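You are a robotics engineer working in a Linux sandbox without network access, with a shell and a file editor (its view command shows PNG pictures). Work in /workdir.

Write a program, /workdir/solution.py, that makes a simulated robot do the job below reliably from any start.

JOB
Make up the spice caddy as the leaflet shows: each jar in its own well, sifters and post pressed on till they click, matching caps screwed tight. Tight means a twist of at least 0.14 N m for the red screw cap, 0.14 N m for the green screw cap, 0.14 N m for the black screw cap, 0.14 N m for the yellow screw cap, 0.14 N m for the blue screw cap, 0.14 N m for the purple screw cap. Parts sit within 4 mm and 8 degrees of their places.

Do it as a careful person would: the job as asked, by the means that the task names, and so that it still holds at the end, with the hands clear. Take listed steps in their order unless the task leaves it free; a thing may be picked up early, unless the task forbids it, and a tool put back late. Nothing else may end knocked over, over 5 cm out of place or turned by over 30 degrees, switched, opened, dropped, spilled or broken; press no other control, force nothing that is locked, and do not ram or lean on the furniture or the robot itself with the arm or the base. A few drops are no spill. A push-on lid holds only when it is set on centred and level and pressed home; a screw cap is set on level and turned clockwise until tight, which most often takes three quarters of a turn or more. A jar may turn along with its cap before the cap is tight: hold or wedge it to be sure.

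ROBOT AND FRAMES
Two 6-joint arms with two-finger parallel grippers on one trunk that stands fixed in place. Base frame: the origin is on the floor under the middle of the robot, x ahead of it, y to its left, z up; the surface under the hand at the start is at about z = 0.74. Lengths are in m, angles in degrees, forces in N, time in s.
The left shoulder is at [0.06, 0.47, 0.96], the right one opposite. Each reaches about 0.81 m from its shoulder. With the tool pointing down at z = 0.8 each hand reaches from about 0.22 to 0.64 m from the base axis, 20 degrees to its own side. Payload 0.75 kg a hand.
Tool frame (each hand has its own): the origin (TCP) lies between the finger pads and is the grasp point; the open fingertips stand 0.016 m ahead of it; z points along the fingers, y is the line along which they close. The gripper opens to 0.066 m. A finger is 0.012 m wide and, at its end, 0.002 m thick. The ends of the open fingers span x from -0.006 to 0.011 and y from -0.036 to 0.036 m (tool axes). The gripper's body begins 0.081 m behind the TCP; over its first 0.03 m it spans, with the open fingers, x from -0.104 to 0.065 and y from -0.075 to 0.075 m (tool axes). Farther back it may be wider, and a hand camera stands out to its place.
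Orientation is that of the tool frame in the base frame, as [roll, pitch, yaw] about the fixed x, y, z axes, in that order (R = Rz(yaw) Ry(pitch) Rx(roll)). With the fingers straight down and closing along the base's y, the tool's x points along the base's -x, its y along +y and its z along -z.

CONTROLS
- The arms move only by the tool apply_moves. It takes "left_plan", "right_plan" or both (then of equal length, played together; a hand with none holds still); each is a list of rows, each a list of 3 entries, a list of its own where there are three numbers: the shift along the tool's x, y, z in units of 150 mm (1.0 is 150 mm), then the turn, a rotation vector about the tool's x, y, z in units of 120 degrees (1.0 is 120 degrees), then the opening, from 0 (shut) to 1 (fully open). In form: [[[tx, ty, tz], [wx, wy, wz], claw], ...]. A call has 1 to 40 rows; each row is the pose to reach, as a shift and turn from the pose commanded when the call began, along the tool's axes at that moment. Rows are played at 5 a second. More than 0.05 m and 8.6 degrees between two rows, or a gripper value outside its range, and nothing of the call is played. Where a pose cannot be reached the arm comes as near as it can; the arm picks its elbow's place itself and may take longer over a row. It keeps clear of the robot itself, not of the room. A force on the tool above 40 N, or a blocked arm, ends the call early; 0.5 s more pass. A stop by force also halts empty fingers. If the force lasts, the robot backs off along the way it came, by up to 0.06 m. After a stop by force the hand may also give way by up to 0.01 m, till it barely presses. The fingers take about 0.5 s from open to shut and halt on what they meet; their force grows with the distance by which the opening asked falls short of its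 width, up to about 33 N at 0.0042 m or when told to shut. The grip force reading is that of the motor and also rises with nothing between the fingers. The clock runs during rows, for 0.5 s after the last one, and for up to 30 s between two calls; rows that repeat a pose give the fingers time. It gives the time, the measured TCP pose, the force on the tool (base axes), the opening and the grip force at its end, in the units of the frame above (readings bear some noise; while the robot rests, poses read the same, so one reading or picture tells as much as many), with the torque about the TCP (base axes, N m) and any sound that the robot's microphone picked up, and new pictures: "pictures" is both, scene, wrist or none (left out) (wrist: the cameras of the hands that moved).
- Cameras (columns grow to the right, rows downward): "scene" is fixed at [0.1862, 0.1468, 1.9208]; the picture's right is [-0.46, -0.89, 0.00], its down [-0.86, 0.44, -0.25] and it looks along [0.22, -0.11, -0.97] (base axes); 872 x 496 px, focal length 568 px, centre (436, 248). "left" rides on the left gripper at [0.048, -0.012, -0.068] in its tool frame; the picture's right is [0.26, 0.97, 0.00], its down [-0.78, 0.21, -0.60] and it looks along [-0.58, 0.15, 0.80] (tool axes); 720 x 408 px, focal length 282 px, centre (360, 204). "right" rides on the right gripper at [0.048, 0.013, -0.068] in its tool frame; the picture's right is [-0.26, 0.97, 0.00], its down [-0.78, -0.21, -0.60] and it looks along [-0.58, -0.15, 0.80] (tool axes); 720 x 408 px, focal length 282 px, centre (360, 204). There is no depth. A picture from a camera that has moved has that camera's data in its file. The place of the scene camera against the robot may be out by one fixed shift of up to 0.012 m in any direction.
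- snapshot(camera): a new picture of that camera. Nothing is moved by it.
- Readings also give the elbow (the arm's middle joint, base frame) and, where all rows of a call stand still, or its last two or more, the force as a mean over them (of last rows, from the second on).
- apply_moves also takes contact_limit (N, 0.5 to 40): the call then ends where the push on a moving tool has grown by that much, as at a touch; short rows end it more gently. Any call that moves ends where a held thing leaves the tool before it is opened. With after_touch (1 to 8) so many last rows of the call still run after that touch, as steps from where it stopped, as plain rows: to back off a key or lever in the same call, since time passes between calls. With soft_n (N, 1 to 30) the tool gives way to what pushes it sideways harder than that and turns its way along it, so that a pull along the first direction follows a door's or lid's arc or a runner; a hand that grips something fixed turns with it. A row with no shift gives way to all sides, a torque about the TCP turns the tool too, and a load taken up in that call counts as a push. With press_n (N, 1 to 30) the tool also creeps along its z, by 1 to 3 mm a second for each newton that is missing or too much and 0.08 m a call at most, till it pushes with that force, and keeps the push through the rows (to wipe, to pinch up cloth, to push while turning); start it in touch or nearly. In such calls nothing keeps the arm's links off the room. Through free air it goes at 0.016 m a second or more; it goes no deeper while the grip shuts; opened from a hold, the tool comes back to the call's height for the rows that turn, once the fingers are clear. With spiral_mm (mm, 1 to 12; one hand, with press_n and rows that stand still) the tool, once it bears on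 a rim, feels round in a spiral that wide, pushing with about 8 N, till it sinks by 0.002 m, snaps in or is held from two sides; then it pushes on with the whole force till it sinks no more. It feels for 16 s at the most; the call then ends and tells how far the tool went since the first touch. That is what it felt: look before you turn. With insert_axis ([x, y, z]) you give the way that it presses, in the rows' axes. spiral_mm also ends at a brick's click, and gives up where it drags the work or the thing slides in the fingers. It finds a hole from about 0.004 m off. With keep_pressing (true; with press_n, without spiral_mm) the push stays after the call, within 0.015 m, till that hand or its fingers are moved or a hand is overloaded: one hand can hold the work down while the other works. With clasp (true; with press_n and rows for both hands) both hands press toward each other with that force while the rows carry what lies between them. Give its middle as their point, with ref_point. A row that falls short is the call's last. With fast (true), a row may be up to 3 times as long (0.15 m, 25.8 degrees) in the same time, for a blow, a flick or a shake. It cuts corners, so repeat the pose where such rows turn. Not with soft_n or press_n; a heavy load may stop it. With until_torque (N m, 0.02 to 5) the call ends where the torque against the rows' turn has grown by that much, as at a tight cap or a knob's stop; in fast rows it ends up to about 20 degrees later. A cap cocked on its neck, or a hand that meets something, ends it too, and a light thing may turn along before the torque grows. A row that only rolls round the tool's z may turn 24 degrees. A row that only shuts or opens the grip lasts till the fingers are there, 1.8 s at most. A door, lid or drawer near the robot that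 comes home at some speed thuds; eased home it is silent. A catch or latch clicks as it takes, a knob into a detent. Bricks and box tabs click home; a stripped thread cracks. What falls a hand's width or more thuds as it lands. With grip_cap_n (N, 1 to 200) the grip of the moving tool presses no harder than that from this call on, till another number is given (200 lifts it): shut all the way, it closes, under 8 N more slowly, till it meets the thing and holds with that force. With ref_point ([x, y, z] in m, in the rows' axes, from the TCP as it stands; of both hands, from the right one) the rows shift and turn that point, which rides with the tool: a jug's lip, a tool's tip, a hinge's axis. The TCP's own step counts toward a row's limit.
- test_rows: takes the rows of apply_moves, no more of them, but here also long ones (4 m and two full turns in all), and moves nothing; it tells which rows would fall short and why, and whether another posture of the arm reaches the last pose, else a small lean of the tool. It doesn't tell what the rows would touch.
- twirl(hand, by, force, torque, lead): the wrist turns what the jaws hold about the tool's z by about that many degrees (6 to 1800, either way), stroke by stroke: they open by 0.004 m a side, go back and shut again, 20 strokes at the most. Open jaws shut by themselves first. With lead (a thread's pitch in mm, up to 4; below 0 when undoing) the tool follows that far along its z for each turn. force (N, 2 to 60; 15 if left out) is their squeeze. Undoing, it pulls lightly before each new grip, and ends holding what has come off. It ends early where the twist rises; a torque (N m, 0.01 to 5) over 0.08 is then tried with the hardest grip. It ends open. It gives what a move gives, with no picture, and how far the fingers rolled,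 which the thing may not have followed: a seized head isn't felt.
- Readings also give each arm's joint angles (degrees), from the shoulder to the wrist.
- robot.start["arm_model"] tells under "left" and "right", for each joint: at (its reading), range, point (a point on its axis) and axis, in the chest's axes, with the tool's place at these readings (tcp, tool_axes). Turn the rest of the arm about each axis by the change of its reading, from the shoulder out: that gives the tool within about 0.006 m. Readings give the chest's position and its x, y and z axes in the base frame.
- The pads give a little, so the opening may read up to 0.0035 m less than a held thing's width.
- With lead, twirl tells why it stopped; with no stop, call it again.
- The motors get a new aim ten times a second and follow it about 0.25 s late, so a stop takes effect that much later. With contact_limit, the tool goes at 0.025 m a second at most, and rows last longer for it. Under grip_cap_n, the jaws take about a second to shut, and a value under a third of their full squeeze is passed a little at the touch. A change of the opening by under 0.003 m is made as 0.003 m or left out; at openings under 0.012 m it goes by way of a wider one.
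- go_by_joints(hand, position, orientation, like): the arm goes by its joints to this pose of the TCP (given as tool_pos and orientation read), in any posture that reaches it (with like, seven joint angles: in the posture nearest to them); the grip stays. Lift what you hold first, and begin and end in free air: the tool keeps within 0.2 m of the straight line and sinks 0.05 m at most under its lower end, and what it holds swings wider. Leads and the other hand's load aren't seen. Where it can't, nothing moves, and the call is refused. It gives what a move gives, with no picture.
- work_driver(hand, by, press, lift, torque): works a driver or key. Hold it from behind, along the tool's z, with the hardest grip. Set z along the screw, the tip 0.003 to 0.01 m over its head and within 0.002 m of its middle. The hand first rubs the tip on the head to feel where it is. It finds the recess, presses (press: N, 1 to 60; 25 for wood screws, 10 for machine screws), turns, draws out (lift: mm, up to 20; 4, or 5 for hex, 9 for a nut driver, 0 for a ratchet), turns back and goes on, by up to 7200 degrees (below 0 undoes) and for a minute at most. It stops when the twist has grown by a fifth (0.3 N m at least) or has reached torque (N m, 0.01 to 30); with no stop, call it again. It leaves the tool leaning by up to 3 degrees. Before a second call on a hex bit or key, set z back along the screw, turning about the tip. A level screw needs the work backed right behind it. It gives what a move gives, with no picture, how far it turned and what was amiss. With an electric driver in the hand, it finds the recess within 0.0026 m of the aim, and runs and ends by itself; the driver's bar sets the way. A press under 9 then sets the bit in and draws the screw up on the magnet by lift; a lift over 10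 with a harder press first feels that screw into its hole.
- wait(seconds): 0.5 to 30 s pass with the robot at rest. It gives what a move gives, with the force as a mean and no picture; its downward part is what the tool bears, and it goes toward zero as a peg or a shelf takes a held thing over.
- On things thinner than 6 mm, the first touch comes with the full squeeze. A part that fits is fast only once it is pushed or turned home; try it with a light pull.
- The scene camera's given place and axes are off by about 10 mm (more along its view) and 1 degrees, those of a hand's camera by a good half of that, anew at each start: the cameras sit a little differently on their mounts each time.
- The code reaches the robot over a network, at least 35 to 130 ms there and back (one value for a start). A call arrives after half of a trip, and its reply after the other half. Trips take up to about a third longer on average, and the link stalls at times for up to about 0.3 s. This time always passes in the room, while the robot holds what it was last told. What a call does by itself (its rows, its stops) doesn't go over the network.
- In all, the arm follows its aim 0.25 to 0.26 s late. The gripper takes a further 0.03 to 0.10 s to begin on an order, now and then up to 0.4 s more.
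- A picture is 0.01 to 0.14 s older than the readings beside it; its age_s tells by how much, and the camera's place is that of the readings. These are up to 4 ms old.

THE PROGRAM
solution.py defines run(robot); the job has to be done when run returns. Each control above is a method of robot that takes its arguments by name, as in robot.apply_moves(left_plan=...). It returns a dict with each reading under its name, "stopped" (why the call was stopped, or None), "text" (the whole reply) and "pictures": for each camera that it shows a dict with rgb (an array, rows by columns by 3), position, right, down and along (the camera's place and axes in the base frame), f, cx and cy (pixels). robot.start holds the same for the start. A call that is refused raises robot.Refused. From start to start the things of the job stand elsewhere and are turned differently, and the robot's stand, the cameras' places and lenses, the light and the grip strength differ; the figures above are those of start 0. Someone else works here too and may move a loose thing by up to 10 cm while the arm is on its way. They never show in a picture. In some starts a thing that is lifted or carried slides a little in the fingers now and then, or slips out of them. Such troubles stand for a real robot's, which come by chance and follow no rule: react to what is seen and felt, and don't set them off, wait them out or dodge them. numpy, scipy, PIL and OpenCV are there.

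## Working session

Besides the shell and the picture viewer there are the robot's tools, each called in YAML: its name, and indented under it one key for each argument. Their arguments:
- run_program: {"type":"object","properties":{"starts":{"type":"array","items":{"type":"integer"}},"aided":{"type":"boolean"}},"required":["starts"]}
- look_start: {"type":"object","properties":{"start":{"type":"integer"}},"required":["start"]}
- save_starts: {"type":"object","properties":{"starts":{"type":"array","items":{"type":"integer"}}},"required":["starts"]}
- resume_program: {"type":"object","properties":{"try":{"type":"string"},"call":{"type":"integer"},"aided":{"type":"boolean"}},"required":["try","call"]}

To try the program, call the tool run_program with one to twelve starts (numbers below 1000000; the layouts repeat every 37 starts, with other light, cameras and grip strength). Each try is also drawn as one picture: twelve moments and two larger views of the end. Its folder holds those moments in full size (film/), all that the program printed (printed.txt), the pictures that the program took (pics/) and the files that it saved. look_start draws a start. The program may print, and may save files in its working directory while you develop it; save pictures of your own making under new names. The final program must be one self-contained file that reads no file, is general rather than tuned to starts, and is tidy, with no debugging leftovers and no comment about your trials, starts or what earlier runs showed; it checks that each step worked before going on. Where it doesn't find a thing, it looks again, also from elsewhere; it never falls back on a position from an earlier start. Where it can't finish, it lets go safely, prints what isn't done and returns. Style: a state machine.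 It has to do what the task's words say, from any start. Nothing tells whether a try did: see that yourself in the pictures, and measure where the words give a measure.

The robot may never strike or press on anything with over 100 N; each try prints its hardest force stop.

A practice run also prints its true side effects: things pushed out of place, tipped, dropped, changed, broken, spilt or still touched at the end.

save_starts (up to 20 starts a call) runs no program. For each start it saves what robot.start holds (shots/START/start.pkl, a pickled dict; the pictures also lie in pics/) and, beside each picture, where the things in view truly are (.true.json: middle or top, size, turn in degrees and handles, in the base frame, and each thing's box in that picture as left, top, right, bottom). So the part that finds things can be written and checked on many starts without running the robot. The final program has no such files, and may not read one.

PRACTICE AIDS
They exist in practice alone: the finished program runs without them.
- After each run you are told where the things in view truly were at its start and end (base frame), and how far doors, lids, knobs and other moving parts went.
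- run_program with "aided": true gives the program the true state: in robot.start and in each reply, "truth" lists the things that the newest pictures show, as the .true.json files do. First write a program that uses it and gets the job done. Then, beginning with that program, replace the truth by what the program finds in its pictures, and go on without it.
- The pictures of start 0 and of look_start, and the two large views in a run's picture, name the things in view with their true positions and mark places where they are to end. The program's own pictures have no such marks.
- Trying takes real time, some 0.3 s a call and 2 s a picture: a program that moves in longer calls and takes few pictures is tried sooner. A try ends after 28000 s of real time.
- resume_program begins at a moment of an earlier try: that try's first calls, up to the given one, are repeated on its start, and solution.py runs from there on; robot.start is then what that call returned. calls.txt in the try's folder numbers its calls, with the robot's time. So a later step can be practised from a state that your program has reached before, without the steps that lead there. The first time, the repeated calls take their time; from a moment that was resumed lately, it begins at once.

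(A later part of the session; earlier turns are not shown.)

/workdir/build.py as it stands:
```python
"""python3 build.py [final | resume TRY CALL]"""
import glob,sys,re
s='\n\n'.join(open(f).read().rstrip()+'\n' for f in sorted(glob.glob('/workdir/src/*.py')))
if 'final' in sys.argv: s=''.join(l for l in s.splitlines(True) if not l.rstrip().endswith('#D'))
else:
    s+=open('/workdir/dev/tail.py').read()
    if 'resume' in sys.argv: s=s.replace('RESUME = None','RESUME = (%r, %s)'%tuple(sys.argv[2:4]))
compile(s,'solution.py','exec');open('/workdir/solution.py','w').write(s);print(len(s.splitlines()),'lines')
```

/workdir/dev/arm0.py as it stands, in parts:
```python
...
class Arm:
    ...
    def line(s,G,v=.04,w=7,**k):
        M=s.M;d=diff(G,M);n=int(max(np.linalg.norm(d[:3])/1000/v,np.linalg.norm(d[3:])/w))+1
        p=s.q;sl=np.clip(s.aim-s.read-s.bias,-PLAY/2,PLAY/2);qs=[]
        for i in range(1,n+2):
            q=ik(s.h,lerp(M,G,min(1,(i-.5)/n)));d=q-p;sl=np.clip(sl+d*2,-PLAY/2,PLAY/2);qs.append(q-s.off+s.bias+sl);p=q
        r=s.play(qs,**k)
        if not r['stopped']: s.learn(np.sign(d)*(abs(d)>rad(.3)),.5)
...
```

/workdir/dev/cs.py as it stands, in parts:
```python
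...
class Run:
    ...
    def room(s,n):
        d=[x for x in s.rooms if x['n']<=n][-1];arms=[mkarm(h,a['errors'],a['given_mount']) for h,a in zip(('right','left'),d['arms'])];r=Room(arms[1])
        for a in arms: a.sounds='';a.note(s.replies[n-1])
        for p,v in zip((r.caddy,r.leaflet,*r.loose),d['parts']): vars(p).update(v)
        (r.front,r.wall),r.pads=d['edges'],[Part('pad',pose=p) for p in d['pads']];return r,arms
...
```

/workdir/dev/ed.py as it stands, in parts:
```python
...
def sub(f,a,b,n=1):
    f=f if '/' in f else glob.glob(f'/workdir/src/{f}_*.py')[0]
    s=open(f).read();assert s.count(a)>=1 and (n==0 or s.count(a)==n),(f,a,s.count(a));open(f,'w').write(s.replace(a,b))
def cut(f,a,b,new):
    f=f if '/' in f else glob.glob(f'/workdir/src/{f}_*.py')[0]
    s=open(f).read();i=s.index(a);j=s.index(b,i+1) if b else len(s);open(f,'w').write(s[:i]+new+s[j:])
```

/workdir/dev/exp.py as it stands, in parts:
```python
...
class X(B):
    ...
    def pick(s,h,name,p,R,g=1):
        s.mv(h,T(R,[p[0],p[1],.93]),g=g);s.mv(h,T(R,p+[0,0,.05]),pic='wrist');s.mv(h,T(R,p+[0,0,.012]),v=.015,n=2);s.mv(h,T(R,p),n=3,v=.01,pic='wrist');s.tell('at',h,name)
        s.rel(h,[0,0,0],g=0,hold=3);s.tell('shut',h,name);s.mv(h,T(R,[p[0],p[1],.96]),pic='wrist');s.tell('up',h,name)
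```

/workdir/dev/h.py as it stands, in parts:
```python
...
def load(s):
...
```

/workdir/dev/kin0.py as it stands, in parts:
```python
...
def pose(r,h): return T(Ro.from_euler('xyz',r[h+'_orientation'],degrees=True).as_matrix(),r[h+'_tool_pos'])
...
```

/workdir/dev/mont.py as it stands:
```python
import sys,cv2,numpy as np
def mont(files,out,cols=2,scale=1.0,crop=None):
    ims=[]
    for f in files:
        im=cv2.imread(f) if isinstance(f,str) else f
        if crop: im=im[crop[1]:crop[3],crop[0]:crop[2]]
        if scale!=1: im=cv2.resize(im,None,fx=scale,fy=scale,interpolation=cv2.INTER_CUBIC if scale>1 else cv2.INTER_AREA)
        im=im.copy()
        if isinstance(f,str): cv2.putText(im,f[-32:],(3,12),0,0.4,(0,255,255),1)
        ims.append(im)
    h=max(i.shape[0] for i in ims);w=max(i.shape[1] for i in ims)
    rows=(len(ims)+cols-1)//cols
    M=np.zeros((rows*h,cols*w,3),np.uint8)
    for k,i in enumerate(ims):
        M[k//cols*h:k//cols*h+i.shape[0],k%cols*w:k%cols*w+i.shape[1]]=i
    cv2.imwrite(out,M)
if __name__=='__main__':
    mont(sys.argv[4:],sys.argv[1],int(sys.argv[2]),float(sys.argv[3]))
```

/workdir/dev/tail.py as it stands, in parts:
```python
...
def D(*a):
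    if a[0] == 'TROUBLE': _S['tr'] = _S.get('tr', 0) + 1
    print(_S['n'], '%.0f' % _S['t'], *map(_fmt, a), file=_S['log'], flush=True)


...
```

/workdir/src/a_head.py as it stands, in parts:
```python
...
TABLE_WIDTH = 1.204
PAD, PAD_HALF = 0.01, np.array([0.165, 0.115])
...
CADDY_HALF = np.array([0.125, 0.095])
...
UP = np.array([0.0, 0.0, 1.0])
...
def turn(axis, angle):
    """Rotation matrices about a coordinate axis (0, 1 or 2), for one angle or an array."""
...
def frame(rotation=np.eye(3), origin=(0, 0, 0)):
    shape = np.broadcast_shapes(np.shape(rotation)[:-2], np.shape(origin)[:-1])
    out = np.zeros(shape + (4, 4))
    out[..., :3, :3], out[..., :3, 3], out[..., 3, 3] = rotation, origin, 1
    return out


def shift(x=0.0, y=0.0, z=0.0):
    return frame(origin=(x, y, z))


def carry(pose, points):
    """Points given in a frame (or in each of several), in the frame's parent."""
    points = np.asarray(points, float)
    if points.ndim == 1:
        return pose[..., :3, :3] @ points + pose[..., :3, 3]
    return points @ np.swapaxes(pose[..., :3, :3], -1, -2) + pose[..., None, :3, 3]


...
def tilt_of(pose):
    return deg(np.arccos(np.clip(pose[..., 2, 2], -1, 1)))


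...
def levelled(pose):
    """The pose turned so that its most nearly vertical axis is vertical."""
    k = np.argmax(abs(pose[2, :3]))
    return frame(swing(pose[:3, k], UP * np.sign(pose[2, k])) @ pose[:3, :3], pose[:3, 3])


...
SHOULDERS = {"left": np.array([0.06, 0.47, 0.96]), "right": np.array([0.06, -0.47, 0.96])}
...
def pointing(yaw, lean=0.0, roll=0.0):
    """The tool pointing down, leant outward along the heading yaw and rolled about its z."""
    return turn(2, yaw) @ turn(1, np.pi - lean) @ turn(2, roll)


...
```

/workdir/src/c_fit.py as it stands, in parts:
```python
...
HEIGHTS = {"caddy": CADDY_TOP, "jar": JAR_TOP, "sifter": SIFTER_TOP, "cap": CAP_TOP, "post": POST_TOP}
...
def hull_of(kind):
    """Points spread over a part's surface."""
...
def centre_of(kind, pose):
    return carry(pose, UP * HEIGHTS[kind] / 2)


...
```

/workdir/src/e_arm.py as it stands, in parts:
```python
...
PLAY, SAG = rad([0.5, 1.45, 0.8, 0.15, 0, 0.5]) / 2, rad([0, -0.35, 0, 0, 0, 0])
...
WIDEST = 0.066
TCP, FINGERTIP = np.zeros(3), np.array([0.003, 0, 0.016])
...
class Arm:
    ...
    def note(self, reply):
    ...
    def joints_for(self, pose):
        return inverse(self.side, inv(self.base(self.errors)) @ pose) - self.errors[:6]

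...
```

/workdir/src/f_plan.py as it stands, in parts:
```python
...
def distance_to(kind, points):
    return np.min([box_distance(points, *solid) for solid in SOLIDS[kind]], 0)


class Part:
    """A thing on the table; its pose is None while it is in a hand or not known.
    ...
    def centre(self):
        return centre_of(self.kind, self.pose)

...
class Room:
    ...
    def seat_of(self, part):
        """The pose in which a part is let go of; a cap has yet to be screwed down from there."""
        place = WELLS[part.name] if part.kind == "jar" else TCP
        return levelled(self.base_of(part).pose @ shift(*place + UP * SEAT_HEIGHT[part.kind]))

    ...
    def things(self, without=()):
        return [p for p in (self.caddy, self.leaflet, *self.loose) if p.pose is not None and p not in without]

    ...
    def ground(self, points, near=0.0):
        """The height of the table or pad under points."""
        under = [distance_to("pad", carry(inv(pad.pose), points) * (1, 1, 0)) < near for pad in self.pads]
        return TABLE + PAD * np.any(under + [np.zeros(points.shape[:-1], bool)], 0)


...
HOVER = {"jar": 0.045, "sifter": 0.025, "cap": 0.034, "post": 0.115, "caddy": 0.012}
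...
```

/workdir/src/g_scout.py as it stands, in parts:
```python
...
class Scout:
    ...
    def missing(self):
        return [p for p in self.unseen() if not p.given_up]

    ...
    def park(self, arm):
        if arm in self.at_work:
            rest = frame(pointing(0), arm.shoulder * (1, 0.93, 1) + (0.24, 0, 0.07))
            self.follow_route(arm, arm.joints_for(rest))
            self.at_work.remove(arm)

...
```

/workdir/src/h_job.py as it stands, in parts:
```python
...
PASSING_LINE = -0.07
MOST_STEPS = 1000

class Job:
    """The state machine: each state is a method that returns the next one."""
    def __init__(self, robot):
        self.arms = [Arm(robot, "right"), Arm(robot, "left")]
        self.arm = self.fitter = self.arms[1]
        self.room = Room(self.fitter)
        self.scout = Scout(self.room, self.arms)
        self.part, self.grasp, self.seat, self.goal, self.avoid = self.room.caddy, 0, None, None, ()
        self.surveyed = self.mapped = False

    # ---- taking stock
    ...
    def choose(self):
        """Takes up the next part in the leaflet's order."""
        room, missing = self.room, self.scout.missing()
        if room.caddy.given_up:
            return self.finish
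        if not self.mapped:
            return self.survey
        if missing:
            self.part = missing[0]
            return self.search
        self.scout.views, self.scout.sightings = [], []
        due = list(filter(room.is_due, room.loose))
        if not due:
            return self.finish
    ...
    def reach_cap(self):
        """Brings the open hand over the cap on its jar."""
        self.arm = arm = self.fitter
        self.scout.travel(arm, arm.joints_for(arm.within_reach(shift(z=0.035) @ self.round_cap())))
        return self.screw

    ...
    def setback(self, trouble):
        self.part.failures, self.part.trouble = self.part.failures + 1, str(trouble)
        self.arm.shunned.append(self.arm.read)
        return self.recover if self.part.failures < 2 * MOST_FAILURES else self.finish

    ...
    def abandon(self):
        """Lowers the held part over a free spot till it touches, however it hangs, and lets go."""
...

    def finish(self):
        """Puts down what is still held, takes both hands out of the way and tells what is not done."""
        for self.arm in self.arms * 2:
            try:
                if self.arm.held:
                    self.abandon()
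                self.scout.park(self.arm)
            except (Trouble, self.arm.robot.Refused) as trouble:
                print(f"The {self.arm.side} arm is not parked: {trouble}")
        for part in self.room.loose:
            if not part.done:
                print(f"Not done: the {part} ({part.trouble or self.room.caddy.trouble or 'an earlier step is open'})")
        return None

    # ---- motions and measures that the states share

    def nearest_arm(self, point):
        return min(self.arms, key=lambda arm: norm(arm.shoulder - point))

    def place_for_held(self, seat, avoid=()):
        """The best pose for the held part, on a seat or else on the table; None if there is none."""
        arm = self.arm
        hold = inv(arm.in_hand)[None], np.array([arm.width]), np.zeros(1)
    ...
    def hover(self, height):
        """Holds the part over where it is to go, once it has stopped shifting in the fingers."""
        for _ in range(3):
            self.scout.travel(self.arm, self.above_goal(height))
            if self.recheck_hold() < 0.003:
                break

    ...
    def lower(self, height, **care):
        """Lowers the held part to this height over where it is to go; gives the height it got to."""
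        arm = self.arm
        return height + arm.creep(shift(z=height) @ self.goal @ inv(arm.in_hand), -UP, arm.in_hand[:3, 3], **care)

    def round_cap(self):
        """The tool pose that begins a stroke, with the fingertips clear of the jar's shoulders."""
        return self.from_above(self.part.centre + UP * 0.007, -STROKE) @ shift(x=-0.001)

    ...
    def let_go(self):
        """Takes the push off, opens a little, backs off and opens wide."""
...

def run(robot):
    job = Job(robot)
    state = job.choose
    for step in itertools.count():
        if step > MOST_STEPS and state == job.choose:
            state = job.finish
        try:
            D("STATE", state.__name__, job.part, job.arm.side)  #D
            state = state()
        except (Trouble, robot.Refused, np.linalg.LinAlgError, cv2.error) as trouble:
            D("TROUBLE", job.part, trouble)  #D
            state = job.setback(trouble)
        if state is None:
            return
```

```bash
cd /workdir && cat dev/ed.py && python3 - <<'E'
from dev.ed import *
sub('h','MOST_STEPS = 1000','MOST_ROUNDS = 200')
sub('h','''        self.surveyed = self.mapped = False
''','''        self.surveyed, self.mapped, self.rounds = False, False, 0
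        self.faults = Trouble, robot.Refused, ValueError, LookupError, cv2.error
''')
sub('h','''        room, missing = self.room, self.scout.missing()
        if room.caddy.given_up:
''','''        room, missing = self.room, self.scout.missing()
        self.rounds += 1
        if room.caddy.given_up or self.rounds > MOST_ROUNDS:
''')
cut('h','    def finish(self):','    # ---- motions and measures','''    def finish(self):
        """Puts down what is still held, takes both hands out of the way and tells what is not done."""
        for _, arm in itertools.product(range(2), self.arms):
            try:
                self.arm = arm
                if arm.held:
                    self.abandon()
                self.scout.park(arm)
            except self.faults as trouble:
                print(f"The {arm.side} arm is not parked: {trouble}")
        left = [part for part in self.room.loose if not part.done]
        for part in left:
            print(f"Not done: the {part} ({part.trouble or self.room.caddy.trouble or 'an earlier step is open'})")
        if not left:
            print("The spice caddy is made up.")

''')
s=open('src/h_job.py').read();i=s.index('def run(robot):')
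open('src/h_job.py','w').write(s[:i]+'''def run(robot):
    job = Job(robot)
    state = job.choose
    while state != job.finish:
        try:
            D("STATE", state.__name__, job.part, job.arm.side)  #D
            state = state()
        except job.faults as trouble:
            D("TROUBLE", job.part, trouble, "" if isinstance(trouble, Trouble) else _tb.format_exc())  #D
            state = job.setback(trouble)
    job.finish()
''')
E
sed -n '/def finish/,/def nearest_arm/p' src/h_job.py; python3 - <<'E'
import pickle,glob,numpy as np
for f in sorted(glob.glob('/workdir/runs/0[23]*/dump.pkl'))[-40:]:
    x=pickle.load(open(f,'rb'));print(len(x['rooms']),end=' ')
E
```

```text
import glob
def sub(f,a,b,n=1):
    f=f if '/' in f else glob.glob(f'/workdir/src/{f}_*.py')[0]
    s=open(f).read();assert s.count(a)>=1 and (n==0 or s.count(a)==n),(f,a,s.count(a));open(f,'w').write(s.replace(a,b))
def cut(f,a,b,new):
    f=f if '/' in f else glob.glob(f'/workdir/src/{f}_*.py')[0]
    s=open(f).read();i=s.index(a);j=s.index(b,i+1) if b else len(s);open(f,'w').write(s[:i]+new+s[j:])
    def finish(self):
        """Puts down what is still held, takes both hands out of the way and tells what is not done."""
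        for _, arm in itertools.product(range(2), self.arms):
            try:
                self.arm = arm
                if arm.held:
                    self.abandon()
                self.scout.park(arm)
            except self.faults as trouble:
                print(f"The {arm.side} arm is not parked: {trouble}")
        left = [part for part in self.room.loose if not part.done]
        for part in left:
            print(f"Not done: the {part} ({part.trouble or self.room.caddy.trouble or 'an earlier step is open'})")
        if not left:
            print("The spice caddy is made up.")

    # ---- motions and measures that the states share

    def nearest_arm(self, point):
37 18 5 7 39 35 35 37 35 39 37 35 37 42 36 36 37 36 33 42 39 40 39 34 37 35 36 42 30 34 35 32 36 38 34 39 37 37 36 37 
```

```bash
cd /workdir && cat > dev/lay.py <<'E'
"""collects the first complete map of each layout -> dev/lay.pkl"""
import pickle,glob,numpy as np
L={}
for f in sorted(glob.glob('/workdir/runs/0[23]*/dump.pkl')):
    k=int(f.split('start')[1].split('/')[0])%37
    try: x=pickle.load(open(f,'rb'))
    except Exception: continue
    ok=[r for r in x['rooms'] if r.get('mapped') and all(p['pose'] is not None for p in r['parts']) and not any(p['done'] or p['moves'] for p in r['parts']) and len(r['pads'])==2]
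    if ok: L[k]=ok[0]
pickle.dump(L,open('/workdir/dev/lay.pkl','wb'));print(sorted(L))
E
python3 dev/lay.py; cat > dev/lay2.py <<'E'
from cs import *
L=pickle.load(open('/workdir/dev/lay.pkl','rb'))
im=np.full((900,1400,3),255,np.uint8)
P=lambda p:(int(1350-(p[1]+1.25)*1000),int(850-(p[0]+.02)*1200))
col={'jar':(0,0,255),'cap':(0,150,0),'sifter':(255,0,0),'post':(200,0,200),'caddy':(0,120,200)}
for k,r in L.items():
    o=np.array([round((r['edges'][0]-.245)/.05)*.05+.245,round((r['edges'][1]-.694)/.05)*.05+.694,0])
    print(k,np.round(r['edges'],2),end=' | ')
    for pad in r['pads']: cv2.polylines(im,[np.array([P(c-o) for c in carry(pad,np.array([[1,1,0],[1,-1,0],[-1,-1,0],[-1,1,0]])*np.r_[PAD_HALF,0])])],True,(225,225,225))
    for p in r['parts']:
        if p['kind']=='leaflet': cv2.line(im,P(carry(p['pose'],(0,.21,0))-o),P(carry(p['pose'],(0,-.21,0))-o),(150,150,150));continue
        if p['kind']=='caddy': cv2.polylines(im,[np.array([P(c-o) for c in carry(p['pose'],np.array([[1,1,0],[1,-1,0],[-1,-1,0],[-1,1,0]])*np.r_[CADDY_HALF,0])])],True,(170,210,240));continue
        t=tilt_of(p['pose']);c=centre_of(p['kind'],p['pose'])-o
        if t>30 and p['kind'] in('jar','post'): cv2.line(im,P(p['pose'][:3,3]-o),P(carry(p['pose'],UP*HEIGHTS[p['kind']])-o),col[p['kind']],1)
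        cv2.circle(im,P(c),4,col[p['kind']],-1 if t<4 or t>86 else 1)
cv2.line(im,P((0,0)),P((0,-1.204)),(0,0,0));cv2.line(im,P((0,0)),P((.7,0)),(0,0,0))
cv2.imwrite('/workdir/v/lay.png',im)
E
cd dev && python3 lay2.py
```

```text
[0, 1, 2, 3, 4, 5, 6, 7, 8, 9, 10, 11, 12, 13, 14, 15, 16, 17, 18, 19, 20, 21, 22, 23, 24, 25, 26, 27, 28, 29, 30, 31, 32, 33, 34, 35, 36]
4 [0.3  0.64] | 5 [0.29 0.65] | 6 [0.25 0.69] | 8 [0.25 0.69] | 9 [0.25 0.69] | 10 [0.25 0.74] | 11 [0.24 0.69] | 12 [0.25 0.64] | 14 [0.24 0.69] | 15 [0.29 0.64] | 16 [0.2  0.65] | 17 [0.3  0.64] | 18 [0.24 0.69] | 36 [0.25 0.7 ] | 19 [0.25 0.69] | 20 [0.24 0.69] | 21 [0.24 0.7 ] | 22 [0.25 0.63] | 23 [0.24 0.65] | 24 [0.29 0.65] | 25 [0.25 0.64] | 7 [0.29 0.64] | 13 [0.29 0.64] | 26 [0.3  0.64] | 27 [0.24 0.7 ] | 28 [0.25 0.69] | 29 [0.25 0.69] | 30 [0.24 0.65] | 31 [0.2  0.64] | 32 [0.19 0.64] | 33 [0.25 0.69] | 34 [0.2 0.7] | 35 [0.24 0.7 ] | 0 [0.25 0.69] | 1 [0.25 0.64] | 2 [0.25 0.69] | 3 [0.25 0.69] | 
```

View /workdir/v/lay.png

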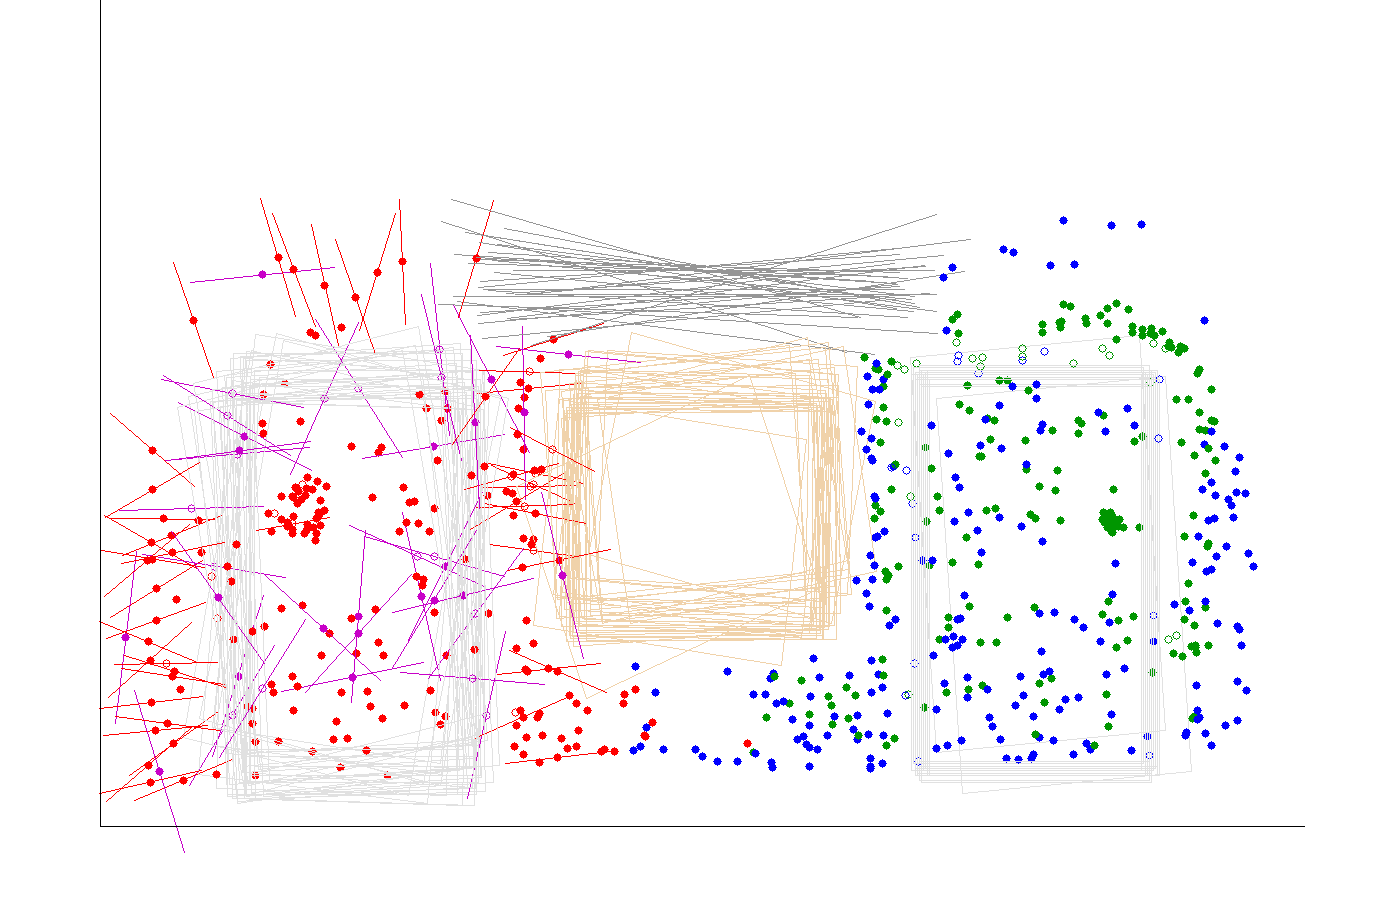

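```bash
cd /workdir && cat > dev/dry.py <<'E'
"""python3 dev/dry.py a b [v] : kinematic dry run of the job on made-up layouts"""
import sys,os,traceback as _tb
sys.path.insert(0,'/workdir/dev')
import cs
from cs import *
L=pickle.load(open('/workdir/dev/lay.pkl','rb'))
def origin(r): return shift(round((r['edges'][0]-.245)/.05)*.05+.245,round((r['edges'][1]-.694)/.05)*.05+.694,0)
def pads(r): return sorted(r['pads'],key=lambda p:-p[1,3])
RS=list(L.values())
def gap(a,b):
    return min(distance_to(b.kind,carry(inv(b.pose)@a.pose,hull_of(a.kind))).min(),distance_to(a.kind,carry(inv(a.pose)@b.pose,hull_of(b.kind))).min() if b.kind!='leaflet' else 1)
def fits(room,p,leaning=False):
    h=carry(p.pose,hull_of(p.kind))
    if h[:,1].max()>room.wall or p.centre[0]<room.front+.02 or p.centre[1]<room.wall-TABLE_WIDTH+.02: return False
    for q in room.things([p]):
        flat=min(tilt_of(p.pose),tilt_of(q.pose))<4 and max(tilt_of(p.pose),tilt_of(q.pose))<4
        if norm(q.pose[:3,3]-p.pose[:3,3])<.35 and gap(p,q)<(-.002 if leaning and q.kind=='caddy' else .02 if flat else .002): return False
    return True
def rest(room,p):
    h=carry(p.pose,hull_of(p.kind));g=room.ground(h)
    if np.ptp(g): return False
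    p.pose=shift(z=g[0]-h[:,2].min())@p.pose;return True
def make(seed,room):
    R=np.random.default_rng(seed);pick=lambda:RS[R.integers(len(RS))]
    o=origin(pick());room.front,room.wall=o[:2,3];rel=lambda r,P:o@inv(origin(r))@P
    while True:
        a,b,c,d=pick(),pick(),pick(),pick()
        room.pads=[Part('pad',pose=rel(a,pads(a)[0])),Part('pad',pose=rel(b,pads(b)[1]))]
        room.caddy.pose=rel(c,c['parts'][0]['pose'])@shift(*R.normal(0,.005,2));room.leaflet.pose=rel(d,d['parts'][1]['pose'])
        rim=carry(room.caddy.pose,hull_of('caddy'))
        if min(distance_to('pad',carry(inv(p.pose),rim)*(1,1,0)).min() for p in room.pads)>.02 and distance_to('leaflet',carry(inv(room.leaflet.pose),rim)).min()>.01: break
    for i,p in sorted(enumerate(room.loose),key=lambda x:(x[1].name!='MUSTARD',x[1].kind!='post')):
        for _ in range(3000):
            r=pick();src=r['parts'][2+i]['pose'];k=p.kind in('sifter','cap');t=tilt_of(src)
            leaning=p.kind=='jar' and 20<t<82 and distance_to('caddy',carry(inv(r['parts'][0]['pose'])@src,hull_of('jar'))).min()<.006
            if leaning:
                p.pose=room.caddy.pose@shift(y=R.normal(0,.02))@inv(r['parts'][0]['pose'])@src
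                if abs(carry(inv(room.caddy.pose),p.centre)[1])>.085: continue
            else:
                p.pose=room.pads[k].pose@inv(pads(r)[k])@src
                if t<3 or abs(t-90)<1.5:
                    c=p.centre;p.pose=shift(*c+np.r_[R.normal(0,.012,2),0])@frame(turn(2,R.uniform(-3.2,3.2) if t<3 else R.normal(0,.25)))@shift(*-c)@p.pose
                    if not rest(room,p): continue
            if fits(room,p,leaning): break
        else: raise RuntimeError('no place')
    return R
class Fake(Arm):
    def __init__(s,robot,side):
        a=RS[0]['arms'][side=='left'];s.robot,s.side,s.shoulder,s.errors,s.given_mount=robot,side,SHOULDERS[side],RS[robot.seed%37]['arms'][side=='left']['errors'],a['given_mount']
        s.claw,s.held,s.in_hand,s.sounds,s.shunned,s.way_back,s.wedging=1.,None,None,'',[],None,False
        s.read=s.joints_for(frame(pointing(0),s.shoulder*(1,.93,1)+(.24,0,.07)));s.aim,s.bias,s.width,s.force,s.inner=s.read,SAG,WIDEST,np.zeros(3),0
    def play(s,aims,**k): s.width=max(s.claw*WIDEST,s.inner if s.claw==0 else 0)
    def follow(s,path,step=0): s.read=s.aim=np.array(path[-1])
    def creep(s,goal,way,point=TCP,**k): s.read=s.aim=s.joints_for(goal);return 0.
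    def press(s,*a): pass
    def view(s): return None
class Eye(Scout):
    def update(s,part,views,spread=0): return NS(evidence=[NS(telling=True)])
    def examine(s,*a,**k): pass
    def check_hold(s,arm): return True
cs.Arm,cs.Scout=Fake,Eye
class Dry(Job):
    def grip(s,goal,width): s.arm.inner=width;Job.grip(s,goal,width)
    def approach(s):
        p=s.part
        if p is s.victim:
            s.victim=None;old=p.pose
            for _ in range(200):
                d=s.R.uniform(.03,.1);p.pose=shift(*turn(2,s.R.uniform(0,7))[:2,0]*d)@levelled(old)
                if rest(s.room,p) and fits(s.room,p): s.note.append(f'moved {p}');return s.choose
            p.pose=old
        return Job.approach(s)
    def insert(s):
        s.hover(HOVER[s.part.kind]);s.lower(0);s.let_go();s.part.pose=s.room.seat_of(s.part)
        if s.part.kind=='cap': s.reach_cap();s.part.pose=shift(z=-.005)@s.part.pose;s.arm.creep(s.round_cap(),-UP);s.let_go()
        s.part.done=True;return s.choose
    def search(s): s.part.failures+=9;return s.choose
def dry(seed,v=False,victims=.0):
    j=Dry(NS(Refused=Trouble,seed=seed));j.mapped=True;j.R=make(seed,j.room);j.note=[];j.victim=j.room.loose[j.R.integers(19)] if j.R.random()<victims else None
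    cs.D=(lambda *a:print(*a)) if v else (lambda *a:0);state=j.choose;tr=[];t0=time.process_time();j.start=[(p,p.pose) for p in j.room.loose]
    while state!=j.finish:
        try:
            if v: print('STATE',state.__name__,j.part,j.arm.side,j.part.pose is not None and j.part.centre.round(3))
            state=state()
        except Exception as e:
            if not isinstance(e,Trouble): _tb.print_exc()
            if v: print('TROUBLE',e)
            tr.append(f'{j.part}: {str(e)[9:30]}');state=j.setback(e)
    bad=[(str(p),(p.centre-(j.room.front,j.room.wall,0)).round(3).tolist(),int(tilt_of(p.pose)),round(min(norm((p.centre-s)[:2]) for s in SHOULDERS.values()),3),p.moves) for p in j.room.loose if not p.done and p.failures+p.moves and p.pose is not None]
    print(seed,'OK ' if all(p.done for p in j.room.loose) else 'BAD',j.rounds,'%.0fs'%(time.process_time()-t0),(float(round(j.room.front,2)),float(round(j.room.wall,2))),*j.note,{k:tr.count(k) for k in tr} or '',bad or '',flush=True);return j
if __name__=='__main__':
    for seed in range(int(sys.argv[1]),int(sys.argv[2])): dry(seed,'v' in sys.argv,1. if 'p' in sys.argv else 0)
E
export OMP_NUM_THREADS=1 OPENBLAS_NUM_THREADS=1; timeout 500 python3 dev/dry.py 0 4
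```

```text
0 OK  31 80s (0.2, 0.69)  
1 OK  32 74s (0.24, 0.64)  
2 OK  34 89s (0.24, 0.69)  
3 OK  34 94s (0.24, 0.69)  
```

```bash
cd /workdir && python3 build.py && export OMP_NUM_THREADS=1 OPENBLAS_NUM_THREADS=1 && (nohup nice -n 19 python3 dev/dry.py 4 200 > dry_a.txt 2>&1 &) ; (OMP_NUM_THREADS=1 OPENBLAS_NUM_THREADS=1 nohup nice -n 19 python3 dev/dry.py 200 400 p > dry_b.txt 2>&1 &); sleep 2
```

```text
2541 lines
```

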